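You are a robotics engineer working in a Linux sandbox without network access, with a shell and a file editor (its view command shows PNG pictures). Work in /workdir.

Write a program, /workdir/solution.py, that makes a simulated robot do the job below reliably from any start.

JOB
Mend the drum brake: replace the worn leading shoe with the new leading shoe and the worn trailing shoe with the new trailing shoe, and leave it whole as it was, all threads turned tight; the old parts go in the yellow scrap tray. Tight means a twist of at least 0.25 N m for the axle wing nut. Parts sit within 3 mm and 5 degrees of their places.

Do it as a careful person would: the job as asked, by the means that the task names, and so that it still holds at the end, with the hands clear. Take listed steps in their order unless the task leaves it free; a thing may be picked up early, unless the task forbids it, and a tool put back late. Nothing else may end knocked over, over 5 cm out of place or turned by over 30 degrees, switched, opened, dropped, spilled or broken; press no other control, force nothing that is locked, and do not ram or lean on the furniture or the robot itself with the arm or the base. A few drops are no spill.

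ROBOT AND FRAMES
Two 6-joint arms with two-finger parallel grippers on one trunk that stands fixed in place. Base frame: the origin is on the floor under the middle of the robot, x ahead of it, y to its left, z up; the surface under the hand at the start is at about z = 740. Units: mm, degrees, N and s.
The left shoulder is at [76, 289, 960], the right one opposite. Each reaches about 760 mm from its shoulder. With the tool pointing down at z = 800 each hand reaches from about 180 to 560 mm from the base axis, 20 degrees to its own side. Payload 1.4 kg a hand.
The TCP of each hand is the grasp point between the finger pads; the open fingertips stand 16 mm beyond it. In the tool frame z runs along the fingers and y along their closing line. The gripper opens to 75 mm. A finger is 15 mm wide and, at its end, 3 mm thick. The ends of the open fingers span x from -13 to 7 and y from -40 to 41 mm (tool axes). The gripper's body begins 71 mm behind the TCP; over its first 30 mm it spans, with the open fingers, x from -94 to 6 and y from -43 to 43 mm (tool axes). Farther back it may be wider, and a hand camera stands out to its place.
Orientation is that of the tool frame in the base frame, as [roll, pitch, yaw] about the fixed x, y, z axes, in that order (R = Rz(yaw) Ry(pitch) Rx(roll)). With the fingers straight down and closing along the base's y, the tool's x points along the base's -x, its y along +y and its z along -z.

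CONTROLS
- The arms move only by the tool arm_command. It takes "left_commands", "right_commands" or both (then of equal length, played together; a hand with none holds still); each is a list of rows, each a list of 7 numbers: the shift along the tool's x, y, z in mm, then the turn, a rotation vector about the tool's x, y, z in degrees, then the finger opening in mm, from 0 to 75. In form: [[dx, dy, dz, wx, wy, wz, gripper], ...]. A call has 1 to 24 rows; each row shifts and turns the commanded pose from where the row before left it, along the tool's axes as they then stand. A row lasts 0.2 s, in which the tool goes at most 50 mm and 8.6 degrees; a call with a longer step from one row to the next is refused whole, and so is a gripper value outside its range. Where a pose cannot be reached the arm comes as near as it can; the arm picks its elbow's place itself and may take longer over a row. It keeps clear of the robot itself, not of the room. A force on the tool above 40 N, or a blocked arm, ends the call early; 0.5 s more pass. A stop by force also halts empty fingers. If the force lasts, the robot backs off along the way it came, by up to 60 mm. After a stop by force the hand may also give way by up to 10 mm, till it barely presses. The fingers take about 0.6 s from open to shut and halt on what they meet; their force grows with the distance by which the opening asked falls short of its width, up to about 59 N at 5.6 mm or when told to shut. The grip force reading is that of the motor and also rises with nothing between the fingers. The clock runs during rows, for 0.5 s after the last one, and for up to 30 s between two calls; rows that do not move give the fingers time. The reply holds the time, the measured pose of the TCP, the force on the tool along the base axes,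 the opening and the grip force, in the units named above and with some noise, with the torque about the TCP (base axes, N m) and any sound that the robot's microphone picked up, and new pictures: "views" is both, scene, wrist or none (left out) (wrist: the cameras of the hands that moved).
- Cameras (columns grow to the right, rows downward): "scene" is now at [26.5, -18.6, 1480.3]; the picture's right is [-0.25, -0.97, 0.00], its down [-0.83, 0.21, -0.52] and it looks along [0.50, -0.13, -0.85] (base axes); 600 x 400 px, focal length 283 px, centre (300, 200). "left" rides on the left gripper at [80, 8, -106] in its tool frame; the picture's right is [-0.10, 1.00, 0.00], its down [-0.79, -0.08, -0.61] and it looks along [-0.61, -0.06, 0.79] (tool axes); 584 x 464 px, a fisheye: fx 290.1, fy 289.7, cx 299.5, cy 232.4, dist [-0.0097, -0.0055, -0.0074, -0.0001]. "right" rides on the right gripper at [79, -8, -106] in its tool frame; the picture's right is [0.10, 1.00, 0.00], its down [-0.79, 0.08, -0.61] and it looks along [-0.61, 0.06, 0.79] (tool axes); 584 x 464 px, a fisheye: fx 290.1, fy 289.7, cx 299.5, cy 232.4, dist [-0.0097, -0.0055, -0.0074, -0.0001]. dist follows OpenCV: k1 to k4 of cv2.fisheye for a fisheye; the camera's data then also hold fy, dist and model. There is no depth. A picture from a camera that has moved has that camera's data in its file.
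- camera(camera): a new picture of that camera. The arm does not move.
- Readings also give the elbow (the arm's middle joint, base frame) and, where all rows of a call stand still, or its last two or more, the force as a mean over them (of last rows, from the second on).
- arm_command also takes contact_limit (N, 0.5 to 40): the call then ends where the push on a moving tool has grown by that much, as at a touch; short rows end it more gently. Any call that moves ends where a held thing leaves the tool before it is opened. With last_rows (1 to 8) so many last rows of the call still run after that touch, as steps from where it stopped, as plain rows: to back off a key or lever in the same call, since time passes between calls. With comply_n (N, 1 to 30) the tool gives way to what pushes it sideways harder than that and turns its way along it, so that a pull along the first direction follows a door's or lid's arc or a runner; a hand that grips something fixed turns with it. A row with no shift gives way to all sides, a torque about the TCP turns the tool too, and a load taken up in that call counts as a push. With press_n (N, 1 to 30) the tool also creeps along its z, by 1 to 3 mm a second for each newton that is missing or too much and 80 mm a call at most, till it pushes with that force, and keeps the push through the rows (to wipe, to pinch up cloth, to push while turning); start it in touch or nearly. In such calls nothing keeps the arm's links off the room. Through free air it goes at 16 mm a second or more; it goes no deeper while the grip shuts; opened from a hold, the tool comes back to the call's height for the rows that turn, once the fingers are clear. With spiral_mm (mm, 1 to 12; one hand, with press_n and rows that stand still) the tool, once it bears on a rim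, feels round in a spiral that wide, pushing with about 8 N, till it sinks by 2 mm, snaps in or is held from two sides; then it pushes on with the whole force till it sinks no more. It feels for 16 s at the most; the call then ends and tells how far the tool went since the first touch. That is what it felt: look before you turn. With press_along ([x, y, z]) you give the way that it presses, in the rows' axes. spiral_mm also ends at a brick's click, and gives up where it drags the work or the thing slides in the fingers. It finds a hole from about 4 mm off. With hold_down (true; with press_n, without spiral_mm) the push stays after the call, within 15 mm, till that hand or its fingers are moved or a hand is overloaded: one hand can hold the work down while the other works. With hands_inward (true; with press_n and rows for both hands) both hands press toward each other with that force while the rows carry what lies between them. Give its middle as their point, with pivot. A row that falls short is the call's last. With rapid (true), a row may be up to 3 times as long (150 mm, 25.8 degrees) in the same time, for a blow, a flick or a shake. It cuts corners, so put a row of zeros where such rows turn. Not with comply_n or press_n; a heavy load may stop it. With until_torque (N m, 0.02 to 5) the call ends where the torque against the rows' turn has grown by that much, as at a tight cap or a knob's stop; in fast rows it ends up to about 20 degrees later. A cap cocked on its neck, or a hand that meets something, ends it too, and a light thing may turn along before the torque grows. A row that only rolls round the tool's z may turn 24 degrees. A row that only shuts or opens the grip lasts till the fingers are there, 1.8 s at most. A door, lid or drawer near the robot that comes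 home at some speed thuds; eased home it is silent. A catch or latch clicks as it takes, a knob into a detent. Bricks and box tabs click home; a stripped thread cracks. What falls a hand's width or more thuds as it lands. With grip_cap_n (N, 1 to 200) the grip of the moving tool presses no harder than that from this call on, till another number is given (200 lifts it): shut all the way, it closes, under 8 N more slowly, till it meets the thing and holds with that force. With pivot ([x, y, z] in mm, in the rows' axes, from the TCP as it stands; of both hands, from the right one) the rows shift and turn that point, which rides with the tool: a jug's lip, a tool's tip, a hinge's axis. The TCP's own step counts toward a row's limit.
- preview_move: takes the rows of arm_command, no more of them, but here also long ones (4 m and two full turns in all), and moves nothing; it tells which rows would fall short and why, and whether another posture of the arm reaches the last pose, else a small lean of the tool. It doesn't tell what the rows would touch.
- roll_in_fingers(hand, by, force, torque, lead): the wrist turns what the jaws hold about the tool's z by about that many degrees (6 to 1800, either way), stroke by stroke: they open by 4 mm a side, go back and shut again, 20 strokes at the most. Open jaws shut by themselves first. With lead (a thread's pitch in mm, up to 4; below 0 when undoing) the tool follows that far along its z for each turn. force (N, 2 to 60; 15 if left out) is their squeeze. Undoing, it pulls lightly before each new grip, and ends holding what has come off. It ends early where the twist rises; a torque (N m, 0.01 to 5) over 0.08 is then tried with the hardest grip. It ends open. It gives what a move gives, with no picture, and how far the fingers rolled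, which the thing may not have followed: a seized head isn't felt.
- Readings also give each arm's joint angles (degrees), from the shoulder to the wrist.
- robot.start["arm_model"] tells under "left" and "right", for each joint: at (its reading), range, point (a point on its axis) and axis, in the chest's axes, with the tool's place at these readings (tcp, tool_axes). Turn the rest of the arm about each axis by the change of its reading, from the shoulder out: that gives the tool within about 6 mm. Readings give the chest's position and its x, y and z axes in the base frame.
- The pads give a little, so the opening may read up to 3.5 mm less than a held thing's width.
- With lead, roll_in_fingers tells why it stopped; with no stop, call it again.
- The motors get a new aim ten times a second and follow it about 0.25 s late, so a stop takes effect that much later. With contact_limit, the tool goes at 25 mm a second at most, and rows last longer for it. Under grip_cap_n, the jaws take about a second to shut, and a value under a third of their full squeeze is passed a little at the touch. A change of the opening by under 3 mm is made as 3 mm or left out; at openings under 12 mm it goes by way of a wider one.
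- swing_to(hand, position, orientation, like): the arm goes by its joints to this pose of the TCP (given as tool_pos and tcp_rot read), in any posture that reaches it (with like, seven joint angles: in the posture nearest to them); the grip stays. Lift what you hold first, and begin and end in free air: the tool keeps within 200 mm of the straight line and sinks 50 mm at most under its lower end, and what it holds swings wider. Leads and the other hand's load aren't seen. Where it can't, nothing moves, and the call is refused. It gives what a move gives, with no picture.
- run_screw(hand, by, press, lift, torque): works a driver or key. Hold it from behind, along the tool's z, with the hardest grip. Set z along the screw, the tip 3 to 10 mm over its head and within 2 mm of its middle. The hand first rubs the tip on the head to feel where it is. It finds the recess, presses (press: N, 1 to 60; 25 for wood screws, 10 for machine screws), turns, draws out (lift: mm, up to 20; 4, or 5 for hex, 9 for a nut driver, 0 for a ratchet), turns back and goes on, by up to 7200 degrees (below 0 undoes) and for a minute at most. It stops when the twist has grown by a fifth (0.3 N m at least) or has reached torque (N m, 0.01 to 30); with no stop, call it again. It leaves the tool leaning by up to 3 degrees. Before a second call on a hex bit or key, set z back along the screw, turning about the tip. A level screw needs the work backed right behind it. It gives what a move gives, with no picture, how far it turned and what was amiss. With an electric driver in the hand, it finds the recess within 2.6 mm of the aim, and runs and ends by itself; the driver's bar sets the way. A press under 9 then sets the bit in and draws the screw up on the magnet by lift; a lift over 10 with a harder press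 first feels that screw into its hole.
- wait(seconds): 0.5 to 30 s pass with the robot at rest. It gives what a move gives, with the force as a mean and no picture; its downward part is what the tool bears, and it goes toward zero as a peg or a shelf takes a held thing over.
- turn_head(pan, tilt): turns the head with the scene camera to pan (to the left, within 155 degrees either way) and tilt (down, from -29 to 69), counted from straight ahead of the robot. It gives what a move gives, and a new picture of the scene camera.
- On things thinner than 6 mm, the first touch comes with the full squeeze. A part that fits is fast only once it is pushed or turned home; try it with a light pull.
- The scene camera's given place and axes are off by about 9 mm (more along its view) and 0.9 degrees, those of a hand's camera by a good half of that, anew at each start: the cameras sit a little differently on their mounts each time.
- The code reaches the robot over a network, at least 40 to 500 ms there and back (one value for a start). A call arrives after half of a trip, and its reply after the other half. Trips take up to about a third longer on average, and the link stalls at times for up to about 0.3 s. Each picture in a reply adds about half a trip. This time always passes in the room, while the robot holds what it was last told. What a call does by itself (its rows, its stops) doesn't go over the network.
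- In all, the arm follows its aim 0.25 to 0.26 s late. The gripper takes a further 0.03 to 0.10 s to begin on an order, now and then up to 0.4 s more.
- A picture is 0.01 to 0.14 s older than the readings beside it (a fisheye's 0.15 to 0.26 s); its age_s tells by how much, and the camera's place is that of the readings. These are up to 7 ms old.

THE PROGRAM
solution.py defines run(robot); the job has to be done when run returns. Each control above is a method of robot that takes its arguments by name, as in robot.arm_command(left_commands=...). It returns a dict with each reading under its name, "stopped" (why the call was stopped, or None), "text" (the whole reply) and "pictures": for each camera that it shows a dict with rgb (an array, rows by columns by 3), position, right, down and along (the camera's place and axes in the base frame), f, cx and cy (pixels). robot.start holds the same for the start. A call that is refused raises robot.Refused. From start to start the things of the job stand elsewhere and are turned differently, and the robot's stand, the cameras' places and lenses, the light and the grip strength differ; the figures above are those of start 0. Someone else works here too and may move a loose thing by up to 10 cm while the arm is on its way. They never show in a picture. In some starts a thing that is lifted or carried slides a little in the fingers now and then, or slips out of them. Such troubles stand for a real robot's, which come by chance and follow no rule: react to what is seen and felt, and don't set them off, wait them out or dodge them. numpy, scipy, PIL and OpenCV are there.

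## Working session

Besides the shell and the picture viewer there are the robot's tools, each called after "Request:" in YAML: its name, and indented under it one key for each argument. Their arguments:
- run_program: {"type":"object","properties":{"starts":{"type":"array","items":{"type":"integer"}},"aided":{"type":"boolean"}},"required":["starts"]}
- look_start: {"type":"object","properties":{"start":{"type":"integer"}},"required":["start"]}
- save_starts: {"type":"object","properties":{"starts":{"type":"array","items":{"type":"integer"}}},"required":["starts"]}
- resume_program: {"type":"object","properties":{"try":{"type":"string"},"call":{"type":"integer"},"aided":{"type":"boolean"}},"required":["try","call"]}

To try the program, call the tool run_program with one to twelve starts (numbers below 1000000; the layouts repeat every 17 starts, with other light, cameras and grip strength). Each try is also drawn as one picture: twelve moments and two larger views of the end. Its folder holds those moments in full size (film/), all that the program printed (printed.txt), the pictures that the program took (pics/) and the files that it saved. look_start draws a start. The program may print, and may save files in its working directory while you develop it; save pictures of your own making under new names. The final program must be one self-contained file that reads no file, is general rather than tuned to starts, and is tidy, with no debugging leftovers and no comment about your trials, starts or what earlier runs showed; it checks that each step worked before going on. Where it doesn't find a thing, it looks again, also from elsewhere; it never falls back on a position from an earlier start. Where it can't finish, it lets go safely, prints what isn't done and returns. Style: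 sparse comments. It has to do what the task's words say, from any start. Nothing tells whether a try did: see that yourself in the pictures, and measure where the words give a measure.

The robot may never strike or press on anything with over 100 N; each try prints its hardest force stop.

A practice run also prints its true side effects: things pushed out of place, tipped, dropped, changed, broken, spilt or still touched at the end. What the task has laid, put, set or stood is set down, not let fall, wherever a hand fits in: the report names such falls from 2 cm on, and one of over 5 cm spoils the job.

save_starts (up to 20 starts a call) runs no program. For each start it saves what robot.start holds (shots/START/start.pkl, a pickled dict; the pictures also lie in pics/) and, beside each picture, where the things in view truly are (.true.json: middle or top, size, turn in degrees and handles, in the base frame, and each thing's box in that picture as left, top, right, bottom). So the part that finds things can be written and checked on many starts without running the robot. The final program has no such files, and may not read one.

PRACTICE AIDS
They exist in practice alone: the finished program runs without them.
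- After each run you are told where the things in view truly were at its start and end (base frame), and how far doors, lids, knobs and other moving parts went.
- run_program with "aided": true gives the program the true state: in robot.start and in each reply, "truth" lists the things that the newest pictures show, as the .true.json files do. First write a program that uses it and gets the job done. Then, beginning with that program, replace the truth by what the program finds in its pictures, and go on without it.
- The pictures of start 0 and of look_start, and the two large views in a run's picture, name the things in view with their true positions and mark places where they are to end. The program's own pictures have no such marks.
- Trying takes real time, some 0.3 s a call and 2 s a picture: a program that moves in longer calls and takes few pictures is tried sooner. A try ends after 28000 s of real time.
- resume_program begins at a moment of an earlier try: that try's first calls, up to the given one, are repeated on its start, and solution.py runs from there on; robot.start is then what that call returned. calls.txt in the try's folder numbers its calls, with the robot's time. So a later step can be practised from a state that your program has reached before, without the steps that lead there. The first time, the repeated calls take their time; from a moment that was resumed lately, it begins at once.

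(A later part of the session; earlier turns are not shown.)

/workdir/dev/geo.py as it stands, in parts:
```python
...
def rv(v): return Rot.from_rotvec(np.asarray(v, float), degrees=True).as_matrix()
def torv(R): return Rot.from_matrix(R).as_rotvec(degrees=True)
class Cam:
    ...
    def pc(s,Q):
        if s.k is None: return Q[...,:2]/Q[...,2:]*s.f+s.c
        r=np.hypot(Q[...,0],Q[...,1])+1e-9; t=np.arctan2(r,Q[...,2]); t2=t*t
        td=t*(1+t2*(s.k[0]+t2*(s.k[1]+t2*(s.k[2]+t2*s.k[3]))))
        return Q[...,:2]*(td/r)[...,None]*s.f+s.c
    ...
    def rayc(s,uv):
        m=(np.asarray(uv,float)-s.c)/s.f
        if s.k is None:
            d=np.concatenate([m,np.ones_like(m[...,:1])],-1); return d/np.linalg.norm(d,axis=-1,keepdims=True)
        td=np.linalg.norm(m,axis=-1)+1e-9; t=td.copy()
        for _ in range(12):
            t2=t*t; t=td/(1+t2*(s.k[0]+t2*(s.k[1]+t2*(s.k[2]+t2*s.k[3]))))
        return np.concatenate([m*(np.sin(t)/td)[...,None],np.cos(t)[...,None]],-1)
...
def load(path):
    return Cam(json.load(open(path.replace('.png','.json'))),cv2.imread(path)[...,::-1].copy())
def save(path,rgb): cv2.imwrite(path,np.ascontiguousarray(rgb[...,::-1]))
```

View /tmp/m.png

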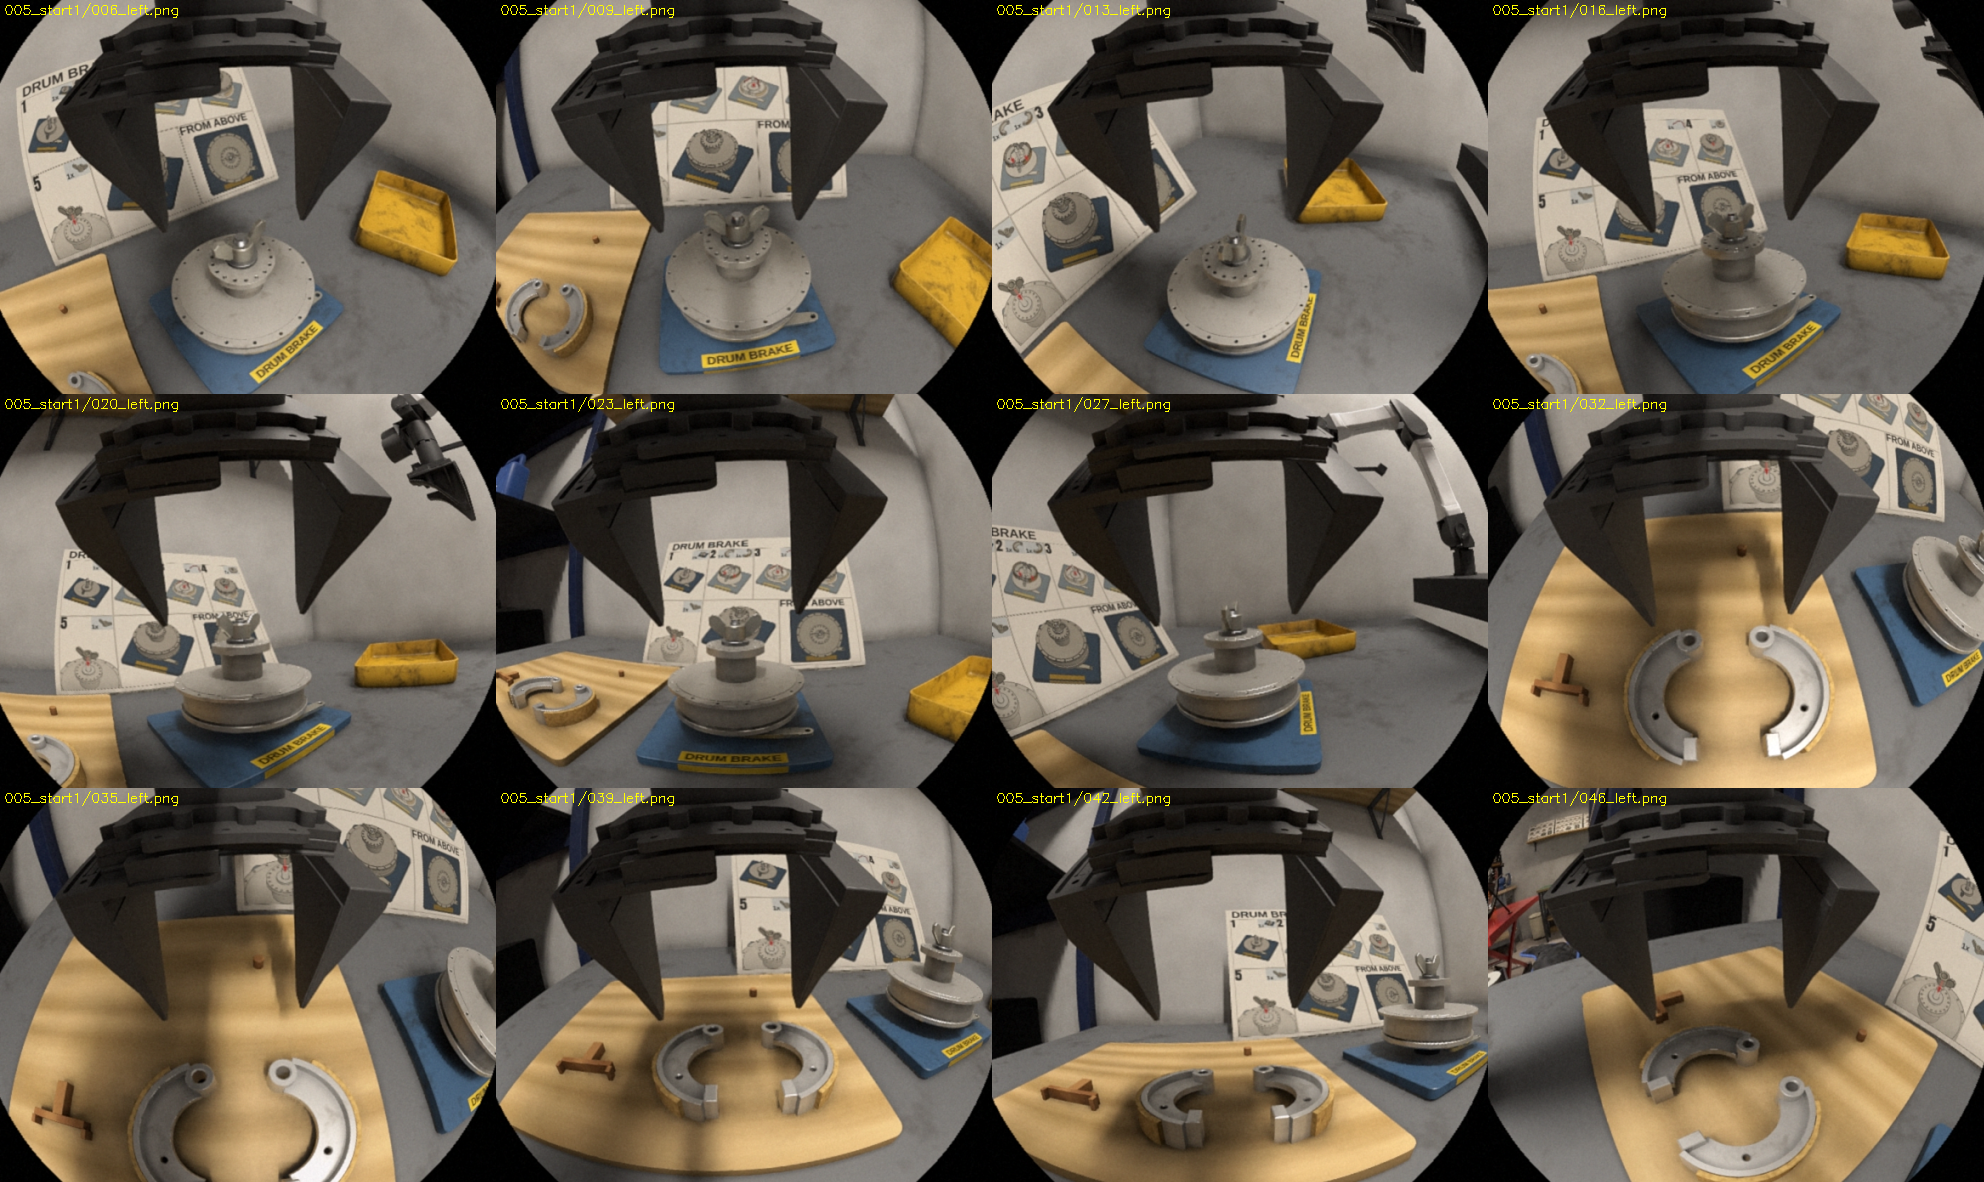

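View /tmp/m2.png

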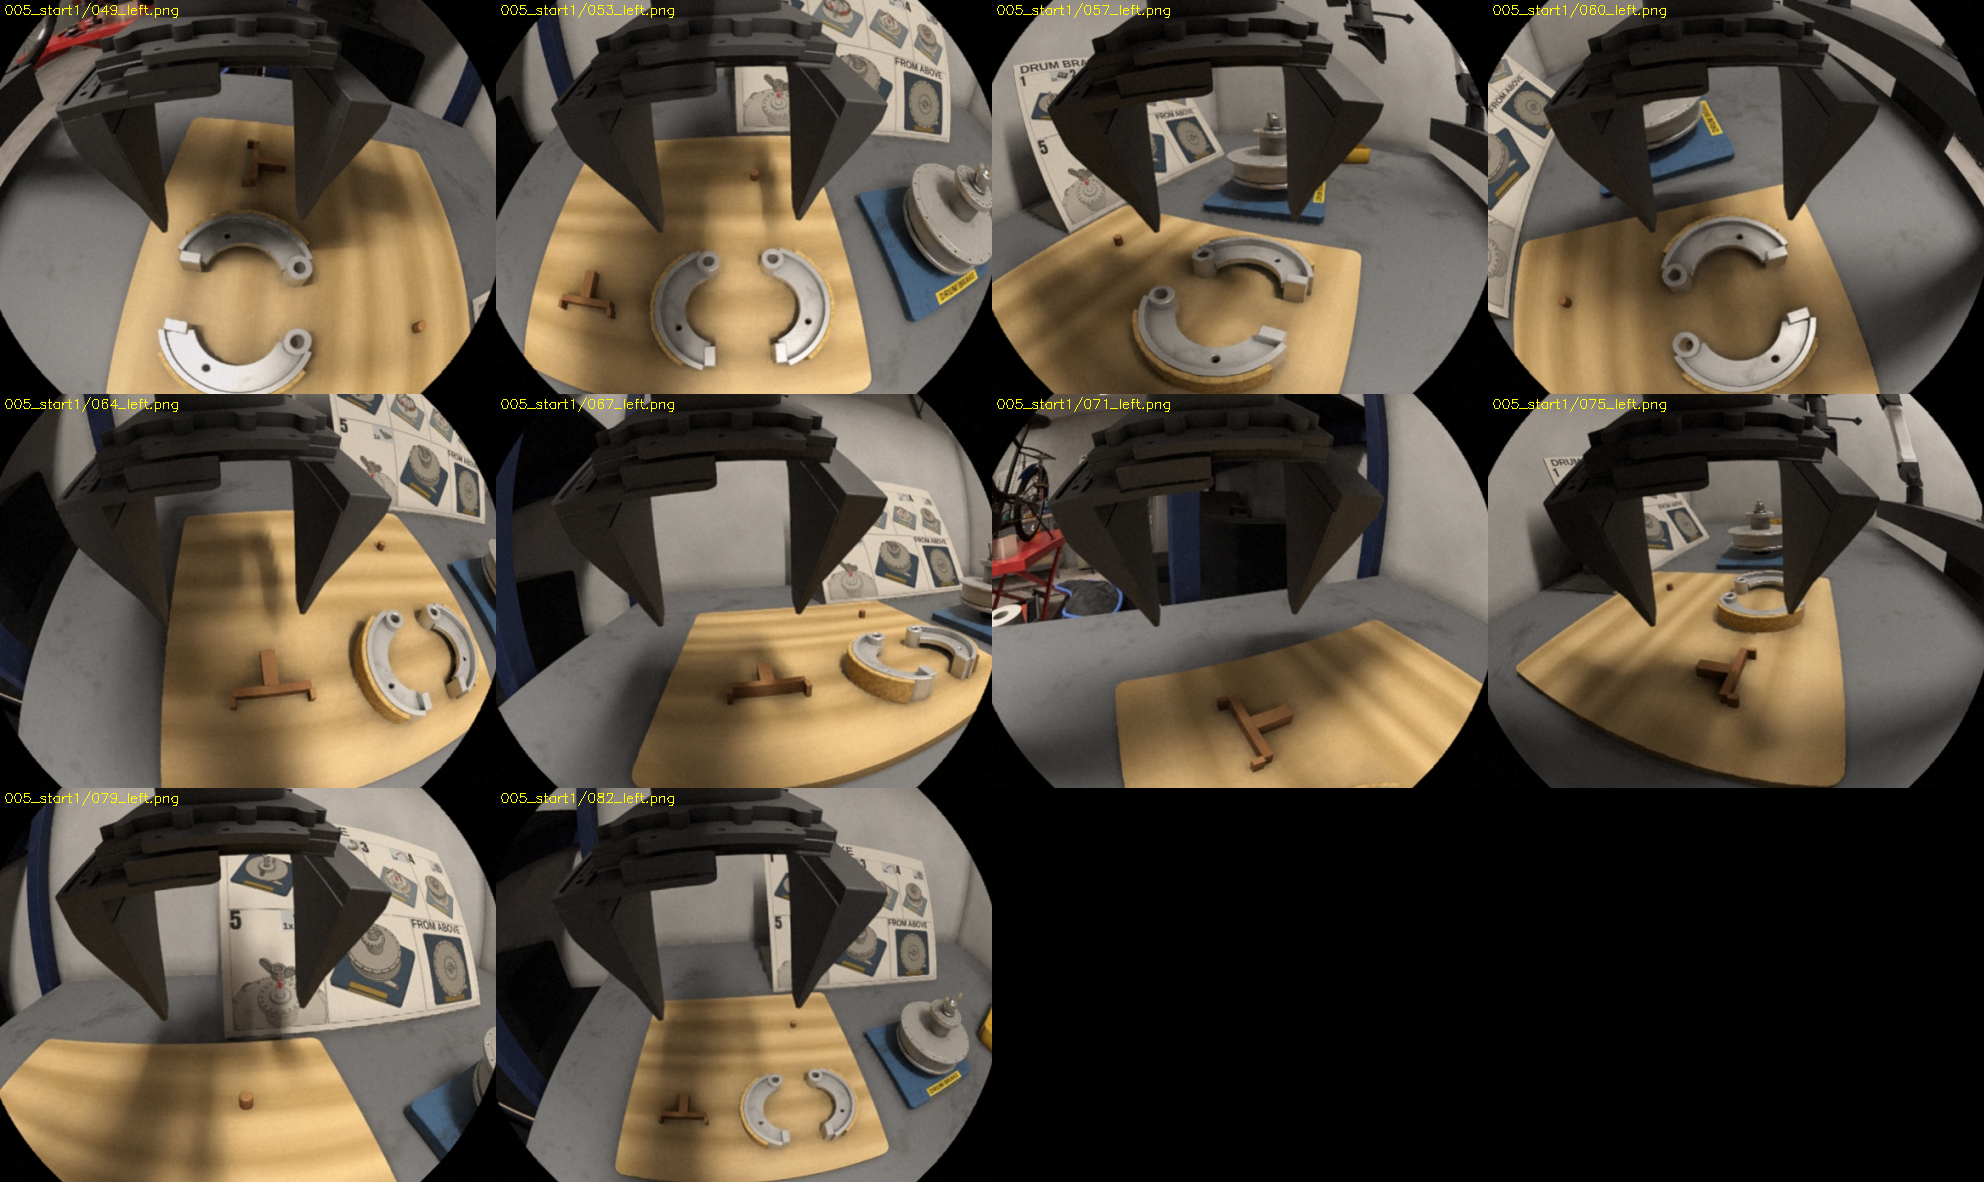

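```bash
cd /workdir; cat > dev/fit0.py <<'EOF'
from geo import *
from scipy.optimize import least_squares
from scipy.ndimage import map_coordinates
# edges: list of (P, N) ; N: in-plane outward normal used for polarity; T tangent
def circ(c,r,z,a0=0,a1=360,n=None,step=3):
    n=n or max(6,int(abs(a1-a0)*np.pi/180*abs(r)/step))
    a=np.radians(a0+(a1-a0)*(np.arange(n)+.5)/n)
    P=np.stack([c[0]+r*np.cos(a),c[1]+r*np.sin(a),a*0+z],1); T=np.stack([-np.sin(a),np.cos(a),a*0],1)
    return P,T
def seg(a,b,n):
    a,b=np.array(a,float),np.array(b,float); t=(np.arange(n)+.5)/n
    return a+(b-a)*t[:,None],np.tile((b-a)/np.linalg.norm(b-a),(n,1))
def sil(c,r,z0,z1,eye,n):
    d=eye[:2]-np.array(c); D=np.linalg.norm(d); a=np.arctan2(d[1],d[0]); h=np.arccos(min(r/D,1))
    o=[seg([c[0]+r*np.cos(a+s*h),c[1]+r*np.sin(a+s*h),z0],[c[0]+r*np.cos(a+s*h),c[1]+r*np.sin(a+s*h),z1],n) for s in(1,-1)]
    return np.vstack([o[0][0],o[1][0]]),np.vstack([o[0][1],o[1][1]])
def hidden(P,eye,solids,eps=0.35):
    d=eye-P; L=np.linalg.norm(d,axis=1); d=d/L[:,None]; d=np.where(abs(d)<1e-9,1e-9,d)
    h=np.zeros(len(P),bool)
    for s in solids:
        z0,z1=s[-2]+eps,s[-1]-eps
        ta,tb=(z0-P[:,2])/d[:,2],(z1-P[:,2])/d[:,2]; lo,hi=np.minimum(ta,tb),np.maximum(ta,tb)
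        if s[0]=='c':
            o=P[:,:2]-s[1]; A=(d[:,:2]**2).sum(1); B=(o*d[:,:2]).sum(1); C=(o*o).sum(1)-(s[2]-eps)**2
            D=B*B-A*C; q=np.sqrt(np.maximum(D,0)); lo=np.maximum(lo,(-B-q)/A); hi=np.where(D>0,np.minimum(hi,(-B+q)/A),-1)
        else:
            a=np.radians(s[3]); M=np.array([[np.cos(a),-np.sin(a)],[np.sin(a),np.cos(a)]])
            o=(P[:,:2]-s[1])@M; e=d[:,:2]@M; e=np.where(abs(e)<1e-9,1e-9,e); hf=np.array(s[2])/2-eps
            ta,tb=(-hf-o)/e,(hf-o)/e; lo=np.maximum(lo,np.minimum(ta,tb).max(1)); hi=np.minimum(hi,np.maximum(ta,tb).min(1))
        h|=(hi>np.maximum(lo,0))
    return h
def T4(R,p):
    M=np.eye(4); M[:3,:3]=R; M[:3,3]=p; return M
def upd(M,x,c):
    R=Rot.from_rotvec(x[3:6]).as_matrix(); o=M[:3,:3]@c+M[:3,3]
    return T4(R,o-R@o+x[:3])@M
def fingermask(cam):
    m=np.zeros(cam.rgb.shape[:2],np.uint8)
    cv2.fillPoly(m,[np.array([[224,208],[238,212],[246,380],[385,350],[372,200],[388,188],[520,335],[500,464],[120,464],[120,335]])],1)
    yy,xx=np.mgrid[:464,:584]; m[np.hypot(xx-299.5,yy-232.4)>300]=1
    return m
class View:
    def __init__(s,path,mask=True):
        s.cam=load(path); s.name=path
        im=s.cam.rgb.astype(np.float32); s.im=cv2.GaussianBlur(np.sqrt(im+10)*12,(0,0),0.8)
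        s.mask=fingermask(s.cam) if mask else np.zeros(im.shape[:2],np.uint8)
        s.W=T4(s.cam.R.T,-s.cam.R.T@s.cam.p)
    def pr(s,M,P,T):
        Q=P@M[:3,:3].T+M[:3,3]; u=s.cam.pc(Q); t=s.cam.pc(Q+0.1*T@M[:3,:3].T)-u
        t/=np.linalg.norm(t,axis=1,keepdims=True)+1e-12
        return u,np.stack([t[:,1],-t[:,0]],1)
    def ok(s,u):
        i=np.round(u).astype(int); g=(i[:,0]>2)&(i[:,0]<581)&(i[:,1]>2)&(i[:,1]<461)
        g[g]=s.mask[i[g,1],i[g,0]]==0
        return g
    def search(s,u,n,w,sig=None):
        t=np.arange(-w-1,w+1.01,.5); tt=np.stack([n[:,1],-n[:,0]],1); pr=0
        for o in(-1,0,1):
            X=(u[:,None]+o*tt[:,None]+n[:,None]*t[None,:,None]).astype(np.float32)
            pr=pr+cv2.remap(s.im,X[...,0],X[...,1],cv2.INTER_LINEAR,borderMode=cv2.BORDER_REPLICATE)/3
        g=pr[:,2:]-pr[:,:-2]; y=g.mean(2); g=np.sqrt(y*y+4*((g-y[...,None])**2).mean(2)); t=t[1:-1]
        pk=(g[:,1:-1]>=g[:,:-2])&(g[:,1:-1]>g[:,2:]); sc=pk*np.minimum(g[:,1:-1],10)*np.exp(-.5*(t[1:-1]/(sig or w*.6))**2)
        k=sc.argmax(1); i=np.arange(len(u)); a,b,c=g[i,k],g[i,k+1],g[i,k+2]
        d=t[k+1]+.25*(a-c)/np.minimum(a-2*b+c,-1e-6)
        return d,b*(sc.max(1)>0)
def eye_of(M): return -M[:3,:3].T@M[:3,3]
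def stack(E): return np.vstack([e[0] for e in E.values()]),np.vstack([e[1] for e in E.values()])
def coarse(v,M,model,prm,rng=45,c=(0,0,0)):
    gx,gy=[cv2.GaussianBlur(cv2.Sobel(v.im,cv2.CV_32F,*o)/8,(0,0),1) for o in((1,0),(0,1))]
    maps=[]
    for k in range(8):
        g=gx*np.cos(k*np.pi/8)+gy*np.sin(k*np.pi/8); h=-gx*np.sin(k*np.pi/8)+gy*np.cos(k*np.pi/8)
        f=lambda g:(lambda y:np.sqrt(y*y+4*((g-y[...,None])**2).mean(2)))(g.mean(2))
        r=np.clip(f(g)-f(h),0,4)*(v.mask==0); maps.append(np.pad(cv2.GaussianBlur(cv2.dilate(r,np.ones((3,3))),(0,0),1),rng+5))
    maps=np.array(maps); E,S=model(prm,eye_of(M)); P,T=stack(E); vis=~hidden(P,eye_of(M),S); P,T=P[vis],T[vis]
    if len(P)>400: i=np.linspace(0,len(P)-1,400).astype(int); P,T=P[i],T[i]
    c=np.array(c,float); o=M[:3,:3]@c+M[:3,3]; D=np.linalg.norm(o); best=(-1,None)
    for ro in(-6,-3,0,3,6):
        for dz in(-.07,-.035,0,.035,.07):
            M1=upd(M,np.r_[o*dz,o/D*np.radians(ro)],c); u,n=v.pr(M1,P,T)
            g=(u[:,0]>0)&(u[:,0]<583)&(u[:,1]>0)&(u[:,1]<463); k=np.round(np.arctan2(n[g,1],n[g,0])/np.pi*8).astype(int)%8
            ui=np.round(u[g]).astype(int)+5; sc=np.zeros((rng+1,rng+1))
            for kk,(x,y) in zip(k,ui): sc+=maps[kk,y:y+2*rng+1:2,x:x+2*rng+1:2]
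            j=np.unravel_index(sc.argmax(),sc.shape)
            if sc[j]>best[0]: best=(sc[j],M1,np.array([j[1]*2-rng,j[0]*2-rng]))
    M1=best[1]; o=M1[:3,:3]@c+M1[:3,3]; r0=o/np.linalg.norm(o); r1=v.cam.rayc(v.cam.pc(o)+best[2])
    return T4(Rot.from_rotvec(np.cross(r0,r1)).as_matrix(),[0,0,0])@M1
def bundle(views,Ms,model,prm,free,ws=(6,4,3,2,2),c=(0,0,0),verbose=False,prior=1.0):
    prm=dict(prm); Ms=list(Ms); c=np.array(c,float)
    for w in ws:
        obs=[]
        for v,M in zip(views,Ms):
            E,S=model(prm,eye_of(M)); P,T=stack(E); u,n=v.pr(M,P,T); g=v.ok(u)&~hidden(P,eye_of(M),S)
            d,m=v.search(u,n,w); g&=m>1.5
            obs.append((g,(u+n*d[:,None])[g],n[g],np.sqrt(np.minimum(m[g],8)/8)))
        for it in range(4):
            N=len(free)+6*len(views); H=np.zeros((N,N)); b=np.zeros(N); rs=[]
            for i,(v,M,(g,ut,n,wt)) in enumerate(zip(views,Ms,obs)):
                def res(P,M): return ((v.cam.pc(P@M[:3,:3].T+M[:3,3])-ut)*n).sum(1)
                ey=eye_of(M); P=stack(model(prm,ey)[0])[0][g]; r=res(P,M); J=[]
                for k in free:
                    p2=dict(prm); p2[k]+=.01; J.append((res(stack(model(p2,ey)[0])[0][g],M)-r)/.01)
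                for k in range(6):
                    x=np.zeros(6); x[k]=1e-2 if k<3 else 1e-4; J.append((res(P,upd(M,x,c))-r)/x[k])
                J=np.array(J).T; W=wt**2/(1+(r/(w*.25))**2)**2; ix=np.r_[np.arange(len(free)),len(free)+6*i+np.arange(6)]
                H[np.ix_(ix,ix)]+=J.T@(J*W[:,None]); b[ix]+=J.T@(W*r); rs.append(r)
            H+=np.diag([prior]*len(free)+[.05,.05,.05,300,300,300]*len(views)); x=-np.linalg.solve(H,b)
            for j,k in enumerate(free): prm[k]+=x[j]
            Ms=[upd(M,x[len(free)+6*i:][:6],c) for i,M in enumerate(Ms)]
    if verbose: print('med res',[round(float(np.median(abs(r))),2) for r in rs]); print({k:round(float(prm[k]),2) for k in free})
    return Ms,prm
def draw(v,M,model,prm,box=None,sc=3,size=220,c=(0,0,0),pts=True):
    E,S=model(prm,eye_of(M)); P,T=stack(E); u,n=v.pr(M,P,T); g=~hidden(P,eye_of(M),S)
    o=v.cam.pc(M[:3,:3]@np.array(c,float)+M[:3,3]); x0,y0=np.round(o-size/2).astype(int)
    A=np.array([[sc,0,-x0*sc],[0,sc,-y0*sc]],float); im=cv2.warpAffine(v.cam.rgb,A,(int(size*sc),int(size*sc)),flags=cv2.INTER_CUBIC)
    im=np.clip(im*(170/max(np.percentile(im,95),60)),0,255).astype(np.uint8)
    if pts:
        for p in u[g]: cv2.circle(im,tuple(np.round((p-[x0,y0])*sc*16).astype(int)),14,(255,0,0),-1,cv2.LINE_AA,4)
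    return im[::-1,::-1]
def grid(ims,cols):
    ims=list(ims)
    while len(ims)%cols: ims.append(ims[0]*0)
    return np.vstack([np.hstack(ims[i:i+cols]) for i in range(0,len(ims),cols)])
EOF
cat > dev/m_drum.py <<'EOF'
from fit0 import *
import glob
def drum_model(p,eye):
    E={}; hx,hy,zb=p['hx'],p['hy'],p['zb']
    for i,(a,b) in enumerate([((-hx,-hy+9),(-hx,hy-9)),((hx,-hy+9),(hx,hy-9)),((-hx+9,hy),(hx-9,hy)),((-hx+9,-hy),(hx-9,-hy))]):
        nrm=np.array([[-1,0],[1,0],[0,1],[0,-1]][i]); front=(eye[:2]-a)@nrm>0
        E['b%d'%i]=seg([*a,0 if front else zb],[*b,0 if front else zb],30)
    E['l0']=seg([p['lx0'],-p['ly'],zb],[p['lx0'],p['ly'],zb],20);E['l1']=seg([p['lx1'],-p['ly'],zb],[p['lx1'],p['ly'],zb],20)
    for s in(1,-1): E['l%d'%(s+5)]=seg([p['lx0'],s*p['ly'],zb],[p['lx1'],s*p['ly'],zb],6)
    E['rim']=circ((0,0),p['R'],p['zr'],n=120); E['fl']=circ((0,0),p['rf'],p['zf'],n=50)
    S=[('b',(0,0),(2*hx,2*hy),0,0,zb),('c',(0,0),58,32,p['zr']),('c',(0,0),p['R'],p['zr']-3,p['zr']),('c',(0,0),15,60,p['zf']),('c',(0,0),p['rf'],p['zf']-3,p['zf']),('c',(0,0),9,90,116)]
    return E,S
prm=dict(hx=75,hy=80,zb=10,lx0=-72,lx1=-57,ly=42,R=64,zr=66,rf=23,zf=94)
if __name__=='__main__':
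    F=sorted(glob.glob('/workdir/runs/005_start1/pics/*_left.png'))[1:8]
    V=[View(f) for f in F]; O=T4(rv([0,0,6]),[521,19,740])
    Ms=[coarse(v,v.W@O,drum_model,prm,c=(0,0,50)) for v in V]
    Ms,_=bundle(V,Ms,drum_model,prm,[],ws=(8,6),c=(0,0,50))
    Ms,prm=bundle(V,Ms,drum_model,prm,['zb','lx0','lx1','ly','zr','rf','zf'],ws=(8,6,5,4,3,2,2),c=(0,0,50),verbose=True)
    pickle.dump((F,Ms,prm),open('/tmp/drum.pkl','wb'))
    save('/tmp/m.png',grid([draw(v,M,drum_model,prm,sc=2,size=250,c=(0,0,50)) for v,M in zip(V,Ms)],4))
EOF
cd dev; time python3 m_drum.py
```

```text
med res [0.33, 0.26, 0.36, 0.27, 0.33, 0.38, 0.4]
{'zb': 8.72, 'lx0': -71.85, 'lx1': -57.95, 'ly': 41.44, 'zr': 59.85, 'rf': 24.83, 'zf': 91.83}
real	0m3.269s
user	0m3.040s
sys	0m0.345s
```

View /tmp/m.png

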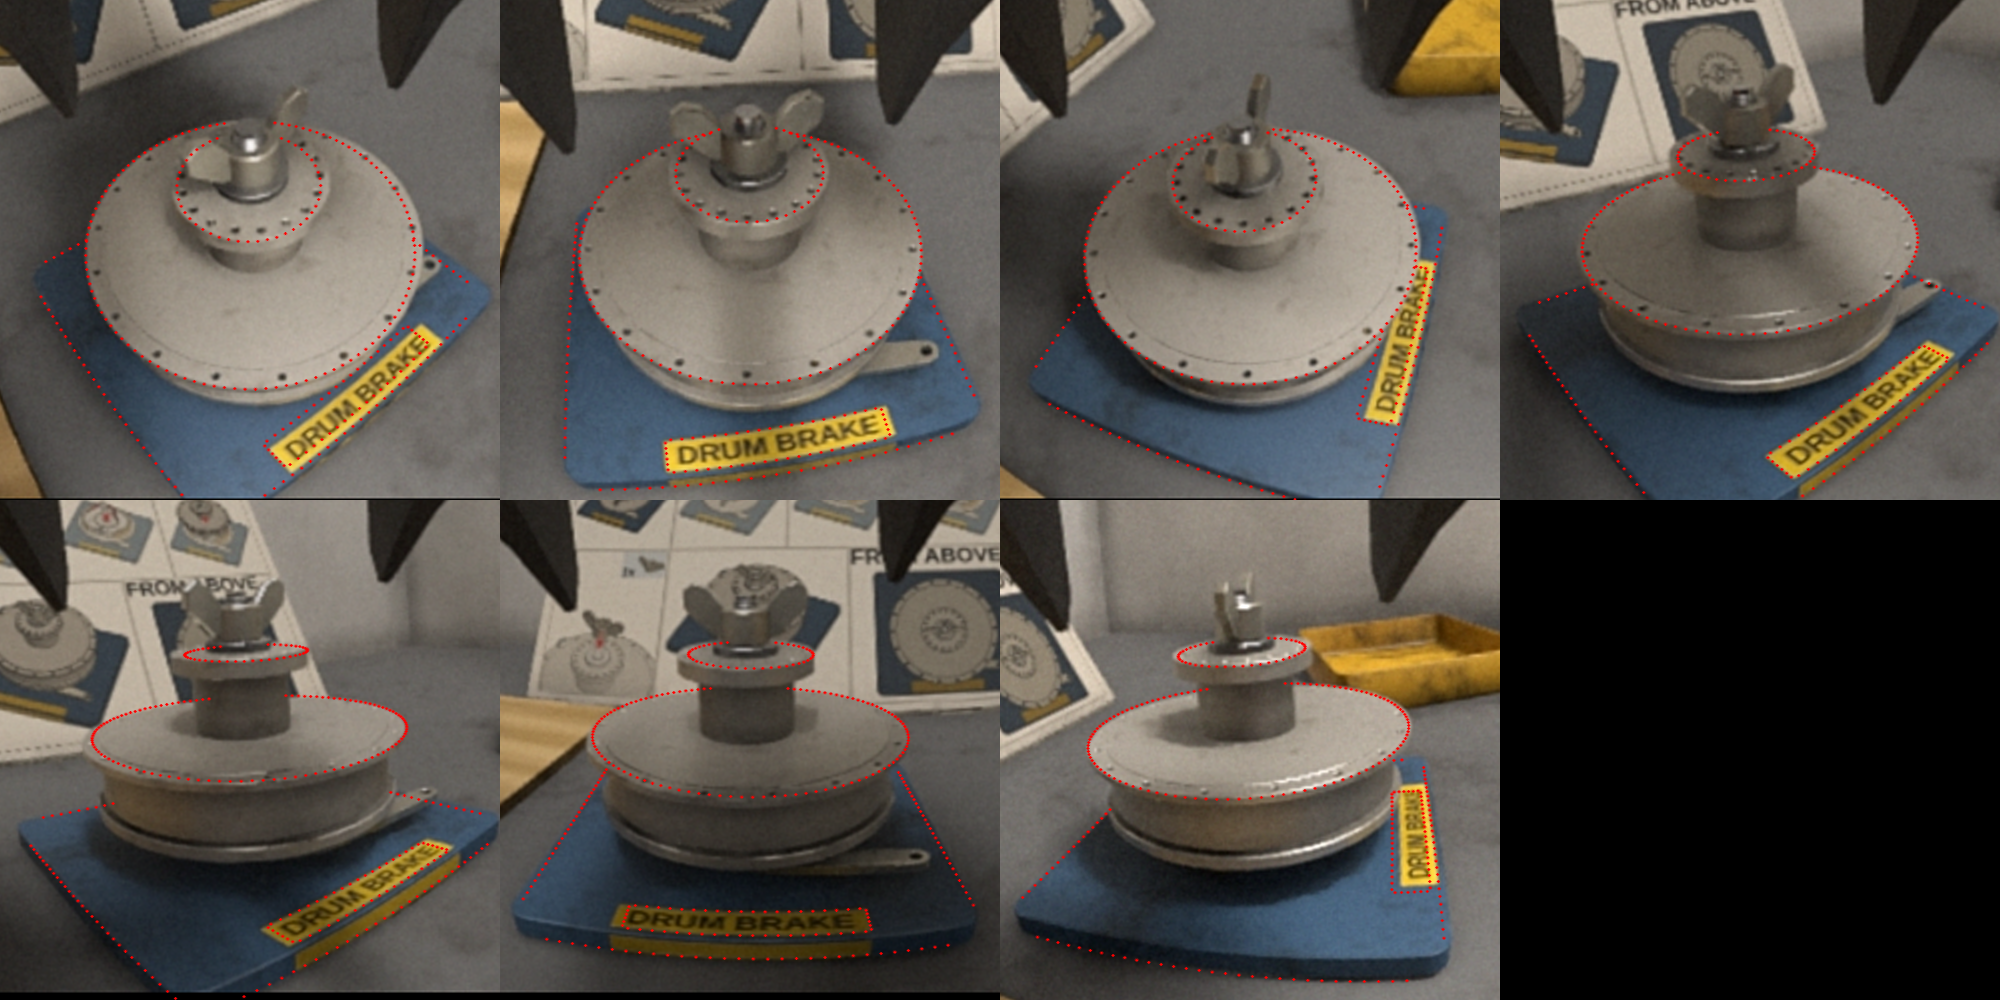

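```bash
cd /workdir/dev; python3 - <<'EOF'
s=open('fit0.py').read()
# typed edges
s=s.replace('''        im=s.cam.rgb.astype(np.float32); s.im=cv2.GaussianBlur(np.sqrt(im+10)*12,(0,0),0.8)
''','''        im=s.cam.rgb.astype(np.float32); L=np.log(cv2.GaussianBlur(im,(0,0),0.7)+25)*100
        s.im=np.dstack([L.mean(2),cv2.GaussianBlur(L[...,0]-L[...,2],(0,0),.6)*.8,cv2.GaussianBlur(L[...,0]-L[...,1],(0,0),.6)*1.2]).astype(np.float32)
        y=s.im[...,0]; s.dot=cv2.GaussianBlur(y,(0,0),2.6)-cv2.GaussianBlur(y,(0,0),.9)
''')
a=s.index('    def search'); b=s.index('def eye_of')
s=s[:a]+'''    def search(s,u,n,K,w,sig=None):
        t=np.arange(-w-1,w+1.01,.5); tt=np.stack([n[:,1],-n[:,0]],1); pr=0
        for o in(-1,0,1):
            X=(u[:,None]+o*tt[:,None]+n[:,None]*t[None,:,None]).astype(np.float32)
            pr=pr+cv2.remap(s.im,X[...,0],X[...,1],cv2.INTER_LINEAR,borderMode=cv2.BORDER_REPLICATE)/3
        g=resp(pr[:,2:]-pr[:,:-2],K[:,None]); t=t[1:-1]
        pk=(g[:,1:-1]>=g[:,:-2])&(g[:,1:-1]>g[:,2:]); sc=pk*np.sqrt(np.maximum(g[:,1:-1],0))*np.exp(-.5*(t[1:-1]/(sig or w*.7))**2)
        k=sc.argmax(1); i=np.arange(len(u)); a,b,c=g[i,k],g[i,k+1],g[i,k+2]
        d=t[k+1]+.25*(a-c)/np.minimum(a-2*b+c,-1e-6); m=b*(sc.max(1)>0)
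        for j in np.where(K==DOT)[0]:
            x,y=np.round(u[j]).astype(int); r=int(w)+1; m[j]=0
            if x-r<0 or y-r<0 or x+r>583 or y+r>463: continue
            p=s.dot[y-r:y+r+1,x-r:x+r+1]; iy,ix=np.unravel_index(p.argmax(),p.shape)
            if 0<iy<2*r and 0<ix<2*r:
                f=lambda a,b,c:.5*(a-c)/min(a-2*b+c,-1e-6)
                q=np.array([x-r+ix+f(*p[iy,ix-1:ix+2]),y-r+iy+f(*p[iy-1:iy+2,ix])]); d[j]=(q-u[j])@n[j]; m[j]=p[iy,ix]
        return d,m
ANY,LIGHT,DARK,BLUE,WARM,RED,DOT=range(7)
def resp(g,K):
    return np.select([K==ANY,K==LIGHT,K==DARK,K==BLUE,K==WARM,K==RED],[np.hypot(g[...,0],g[...,1]),g[...,0],-g[...,0],-g[...,1],g[...,1],g[...,2]],0)
def dots(P):
    P=np.array(P,float); return np.vstack([P,P]),np.repeat([[1.,0,0],[0,1,0]],len(P),0),DOT
'''+s[b:]
s=s.replace("np.vstack([e[1] for e in E.values()])","np.vstack([e[1] for e in E.values()]),np.concatenate([np.full(len(e[0]),e[2] if len(e)>2 else 0) for e in E.values()])")
s=s.replace("P,T=stack(E); u,n=v.pr(M,P,T); g=v.ok","P,T,K=stack(E); u,n=v.pr(M,P,T); g=v.ok").replace("v.search(u,n,w)","v.search(u,n,K,w)").replace("P,T=stack(E); u,n","P,T,K=stack(E); u,n")
a=s.index('def coarse'); b=s.index('    c=np.array(c,float); o=M')
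s=s[:a]+'''def coarse(v,M,model,prm,rng=45,c=(0,0,0)):
    gx,gy=[cv2.GaussianBlur(cv2.Sobel(v.im,cv2.CV_32F,*o)/8,(0,0),1) for o in((1,0),(0,1))]
    E,S=model(prm,eye_of(M)); P,T,K=stack(E); vis=~hidden(P,eye_of(M),S)&(K!=DOT); P,T,K=P[vis],T[vis],K[vis]
    if len(P)>400: i=np.linspace(0,len(P)-1,400).astype(int); P,T,K=P[i],T[i],K[i]
    maps={}
    for kind in set(K):
      for k in range(16):
        g=gx*np.cos(k*np.pi/8)+gy*np.sin(k*np.pi/8); h=-gx*np.sin(k*np.pi/8)+gy*np.cos(k*np.pi/8)
        r=np.clip(resp(g,np.array(kind))-abs(resp(h,np.array(kind))),0,4).astype(np.float32)*(v.mask==0); maps[kind,k]=np.pad(cv2.GaussianBlur(cv2.dilate(r,np.ones((3,3))),(0,0),1),rng+5)
'''+s[b:]
s=s.replace("astype(int)%8","astype(int)%16").replace("for kk,(x,y) in zip(k,ui): sc+=maps[kk,y:","for kd,kk,(x,y) in zip(K[g],k,ui): sc+=maps[kd,kk][y:")
s=s.replace("return u,np.stack([t[:,1],-t[:,0]],1)","return u,np.stack([t[:,1],-t[:,0]],1)  # points inward for CCW outlines")
open('fit0.py','w').write(s)
EOF
cat > m_drum.py <<'EOF'
from fit0 import *
import glob
def rect(E,name,x0,x1,y0,y1,z,cut,n,kind,eye=None,zlow=None):
    C=np.array([[x0,y0],[x1,y0],[x1,y1],[x0,y1]],float)
    for i in range(4):
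        a,b=C[i],C[(i+1)%4]; t=(b-a)/np.linalg.norm(b-a); zz=z
        if zlow is not None and (eye[:2]-a)@[t[1],-t[0]]>0: zz=zlow
        E[name+str(i)]=(*seg([*(a+t*cut),zz],[*(b-t*cut),zz],n[i%2]),kind)
def base_edges(E,p,eye):
    rect(E,'b',-p['hx'],p['hx'],-p['hy'],p['hy'],p['zb'],9,(30,30),BLUE,eye,0)
    rect(E,'l',p['lx0'],p['lx1'],-p['ly'],p['ly'],p['zb'],1,(5,24),WARM)
def ring(r,z,n,a0): 
    a=np.radians(a0+np.arange(n)*360/n); return np.stack([r*np.cos(a),r*np.sin(a),a*0+z],1)
def drum_model(p,eye):
    E={}; base_edges(E,p,eye)
    a=np.degrees(np.arctan2(eye[1],eye[0]))
    E['rim']=(*circ((0,0),p['R'],p['zr'],a+70,a+290,n=70),LIGHT)
    if p.get('dots'):
        E['d1']=dots(ring(p['rd'],p['zd'],18,p['a1'])); E['d2']=dots(ring(p['rd2'],p['zf'],18,p['a2']))
        E['fl']=(*circ((0,0),p['rf'],p['zf2'],a-80,a+80,n=20),LIGHT)
        E['hub']=sil((0,0),p['rh'],68,84,eye,5)
        E['plate']=(*circ((0,0),p['rp'],p['zp'],a-80,a+80,n=40),WARM)
    S=[('b',(0,0),(2*p['hx'],2*p['hy']),0,0,p['zb']),('c',(0,0),57,34,p['zr']),('c',(0,0),p['R'],p['zr']-3,p['zr']),('c',(0,0),15,60,p['zf']-1),('c',(0,0),p['rf']-1,p['zf']-5,p['zf']-1),('c',(0,0),9,90,116)]
    return E,S
prm=dict(hx=75,hy=80,zb=8,lx0=-73,lx1=-57,ly=43,R=64,zr=61,rf=25,zf=94,zf2=93,rd=60.5,zd=61.5,rd2=20,a1=0,a2=0,rh=17,rp=60,zp=32)
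if __name__=='__main__':
    F=sorted(glob.glob('/workdir/runs/005_start1/pics/*_left.png'))[1:8]
    V=[View(f) for f in F]; O=T4(rv([0,0,6]),[521,19,740])
    Ms=[coarse(v,v.W@O,drum_model,prm,c=(0,0,50)) for v in V]
    Ms,_=bundle(V,Ms,drum_model,prm,[],ws=(8,6),c=(0,0,50))
    Ms,prm=bundle(V,Ms,drum_model,prm,['zb','lx0','lx1','ly','zr'],ws=(8,8,8,6,5,4,3,2,2),c=(0,0,50),verbose=True)
    pickle.dump((F,Ms,prm),open('/tmp/drum.pkl','wb'))
    prm['dots']=1
    save('/tmp/m.png',grid([draw(v,M,drum_model,prm,sc=2,size=250,c=(0,0,50)) for v,M in zip(V,Ms)],4))
EOF
time python3 m_drum.py
```

```text
med res [0.13, 0.12, 0.21, 0.16, 0.17, 0.2, 0.17]
{'zb': 9.01, 'lx0': -72.99, 'lx1': -59.07, 'ly': 42.75, 'zr': 58.17}
real	0m5.772s
user	0m5.338s
sys	0m0.646s
```

View /tmp/m.png

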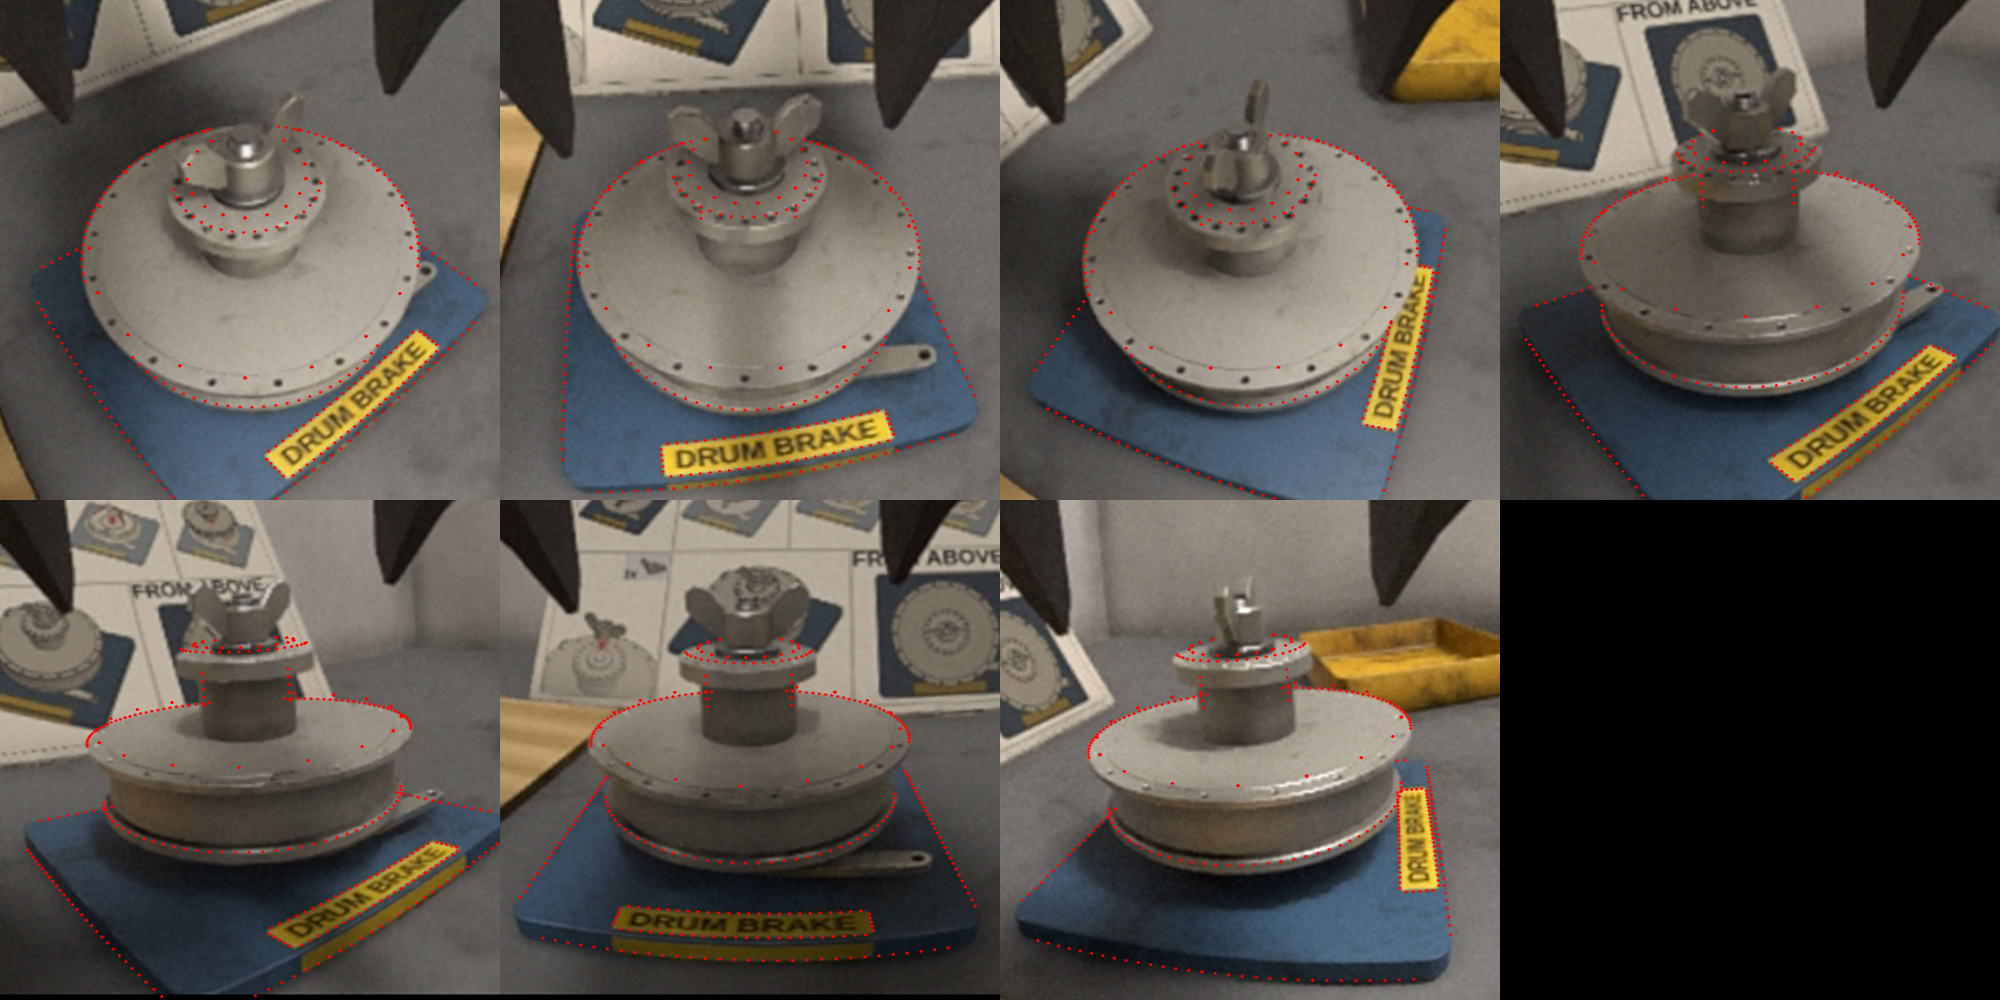

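```bash
cd /workdir/dev; cat > m_drum2.py <<'EOF'
from m_drum import *
F,Ms,prm=pickle.load(open('/tmp/drum.pkl','rb')); V=[View(f) for f in F]
prm.update(dots=1,a1=10,zd=58.5,rd=60.5,zf=91,zf2=91,rd2=21,a2=0,zp=28,rp=60,rf=25.5)
best=[]
for a2 in (0,5,10,15):
    for z in (89,90,91,92,93,94):
      for r in (20,21,22):
        P=ring(r,z,18,a2); s=0
        for v,M in list(zip(V,Ms))[:4]:
            u=v.cam.pc(P@M[:3,:3].T+M[:3,3]); s+=map_coordinates(v.dot,u.T[::-1],order=1).sum()
        best.append((s,a2,z,r))
print(sorted(best)[-4:]); _,prm['a2'],prm['zf'],prm['rd2']=max(best); prm['zf2']=prm['zf']
Ms,prm=bundle(V,Ms,drum_model,prm,['zb','lx0','lx1','ly','zr','rd','zd','a1','a2','rd2','zf','rf','zf2','rh','rp','zp','hx'],ws=(4,4,3,3,3,2,2,2),c=(0,0,50),verbose=True)
pickle.dump((F,Ms,prm),open('/tmp/drum2.pkl','wb'))
O=T4(rv([0,0,6]),[521,19,740])
for v,M in zip(V,Ms):
    C=O@np.linalg.inv(M); print(np.round(C[:3,3]-v.cam.p,1),np.round(torv(C[:3,:3]@v.cam.R.T),1))
save('/tmp/m.png',grid([draw(v,M,drum_model,prm,sc=3.5,size=180,c=(0,0,70)) for v,M in list(zip(V,Ms))[:6]],3))
EOF
python3 m_drum2.py
```

```text
[(np.float32(51.98107), 0, 93, 21), (np.float32(62.888584), 0, 93, 22), (np.float32(93.10073), 10, 90, 22), (np.float32(158.24782), 10, 89, 22)]
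med res [0.15, 0.16, 0.29, 0.16, 0.21, 0.25, 0.18]
{'zb': 9.45, 'lx0': -72.89, 'lx1': -58.96, 'ly': 42.71, 'zr': 58.45, 'rd': 60.69, 'zd': 57.72, 'a1': 9.96, 'a2': 9.74, 'rd2': 23.39, 'zf': 90.5, 'rf': 26.98, 'zf2': 90.29, 'rh': 18.82, 'rp': 60.14, 'zp': 27.76, 'hx': 74.78}
[ -4.6 -13.7  -8.4] [-1.3 -2.2  2.6]
[  2.  -12.6  -7.5] [-1.5 -2.4  2.6]
[-11.5 -13.2  -5.3] [-0.8 -2.1  2.7]
[ -4.9 -13.1  -3.5] [-2.  -2.2  2.4]
[ -4.7 -13.1   0.4] [-2.6 -1.8  1.9]
[  2.8 -14.   -0.4] [-2.9 -2.6  2.1]
[-11.5 -10.    0.8] [-0.6 -1.2  2.1]
```

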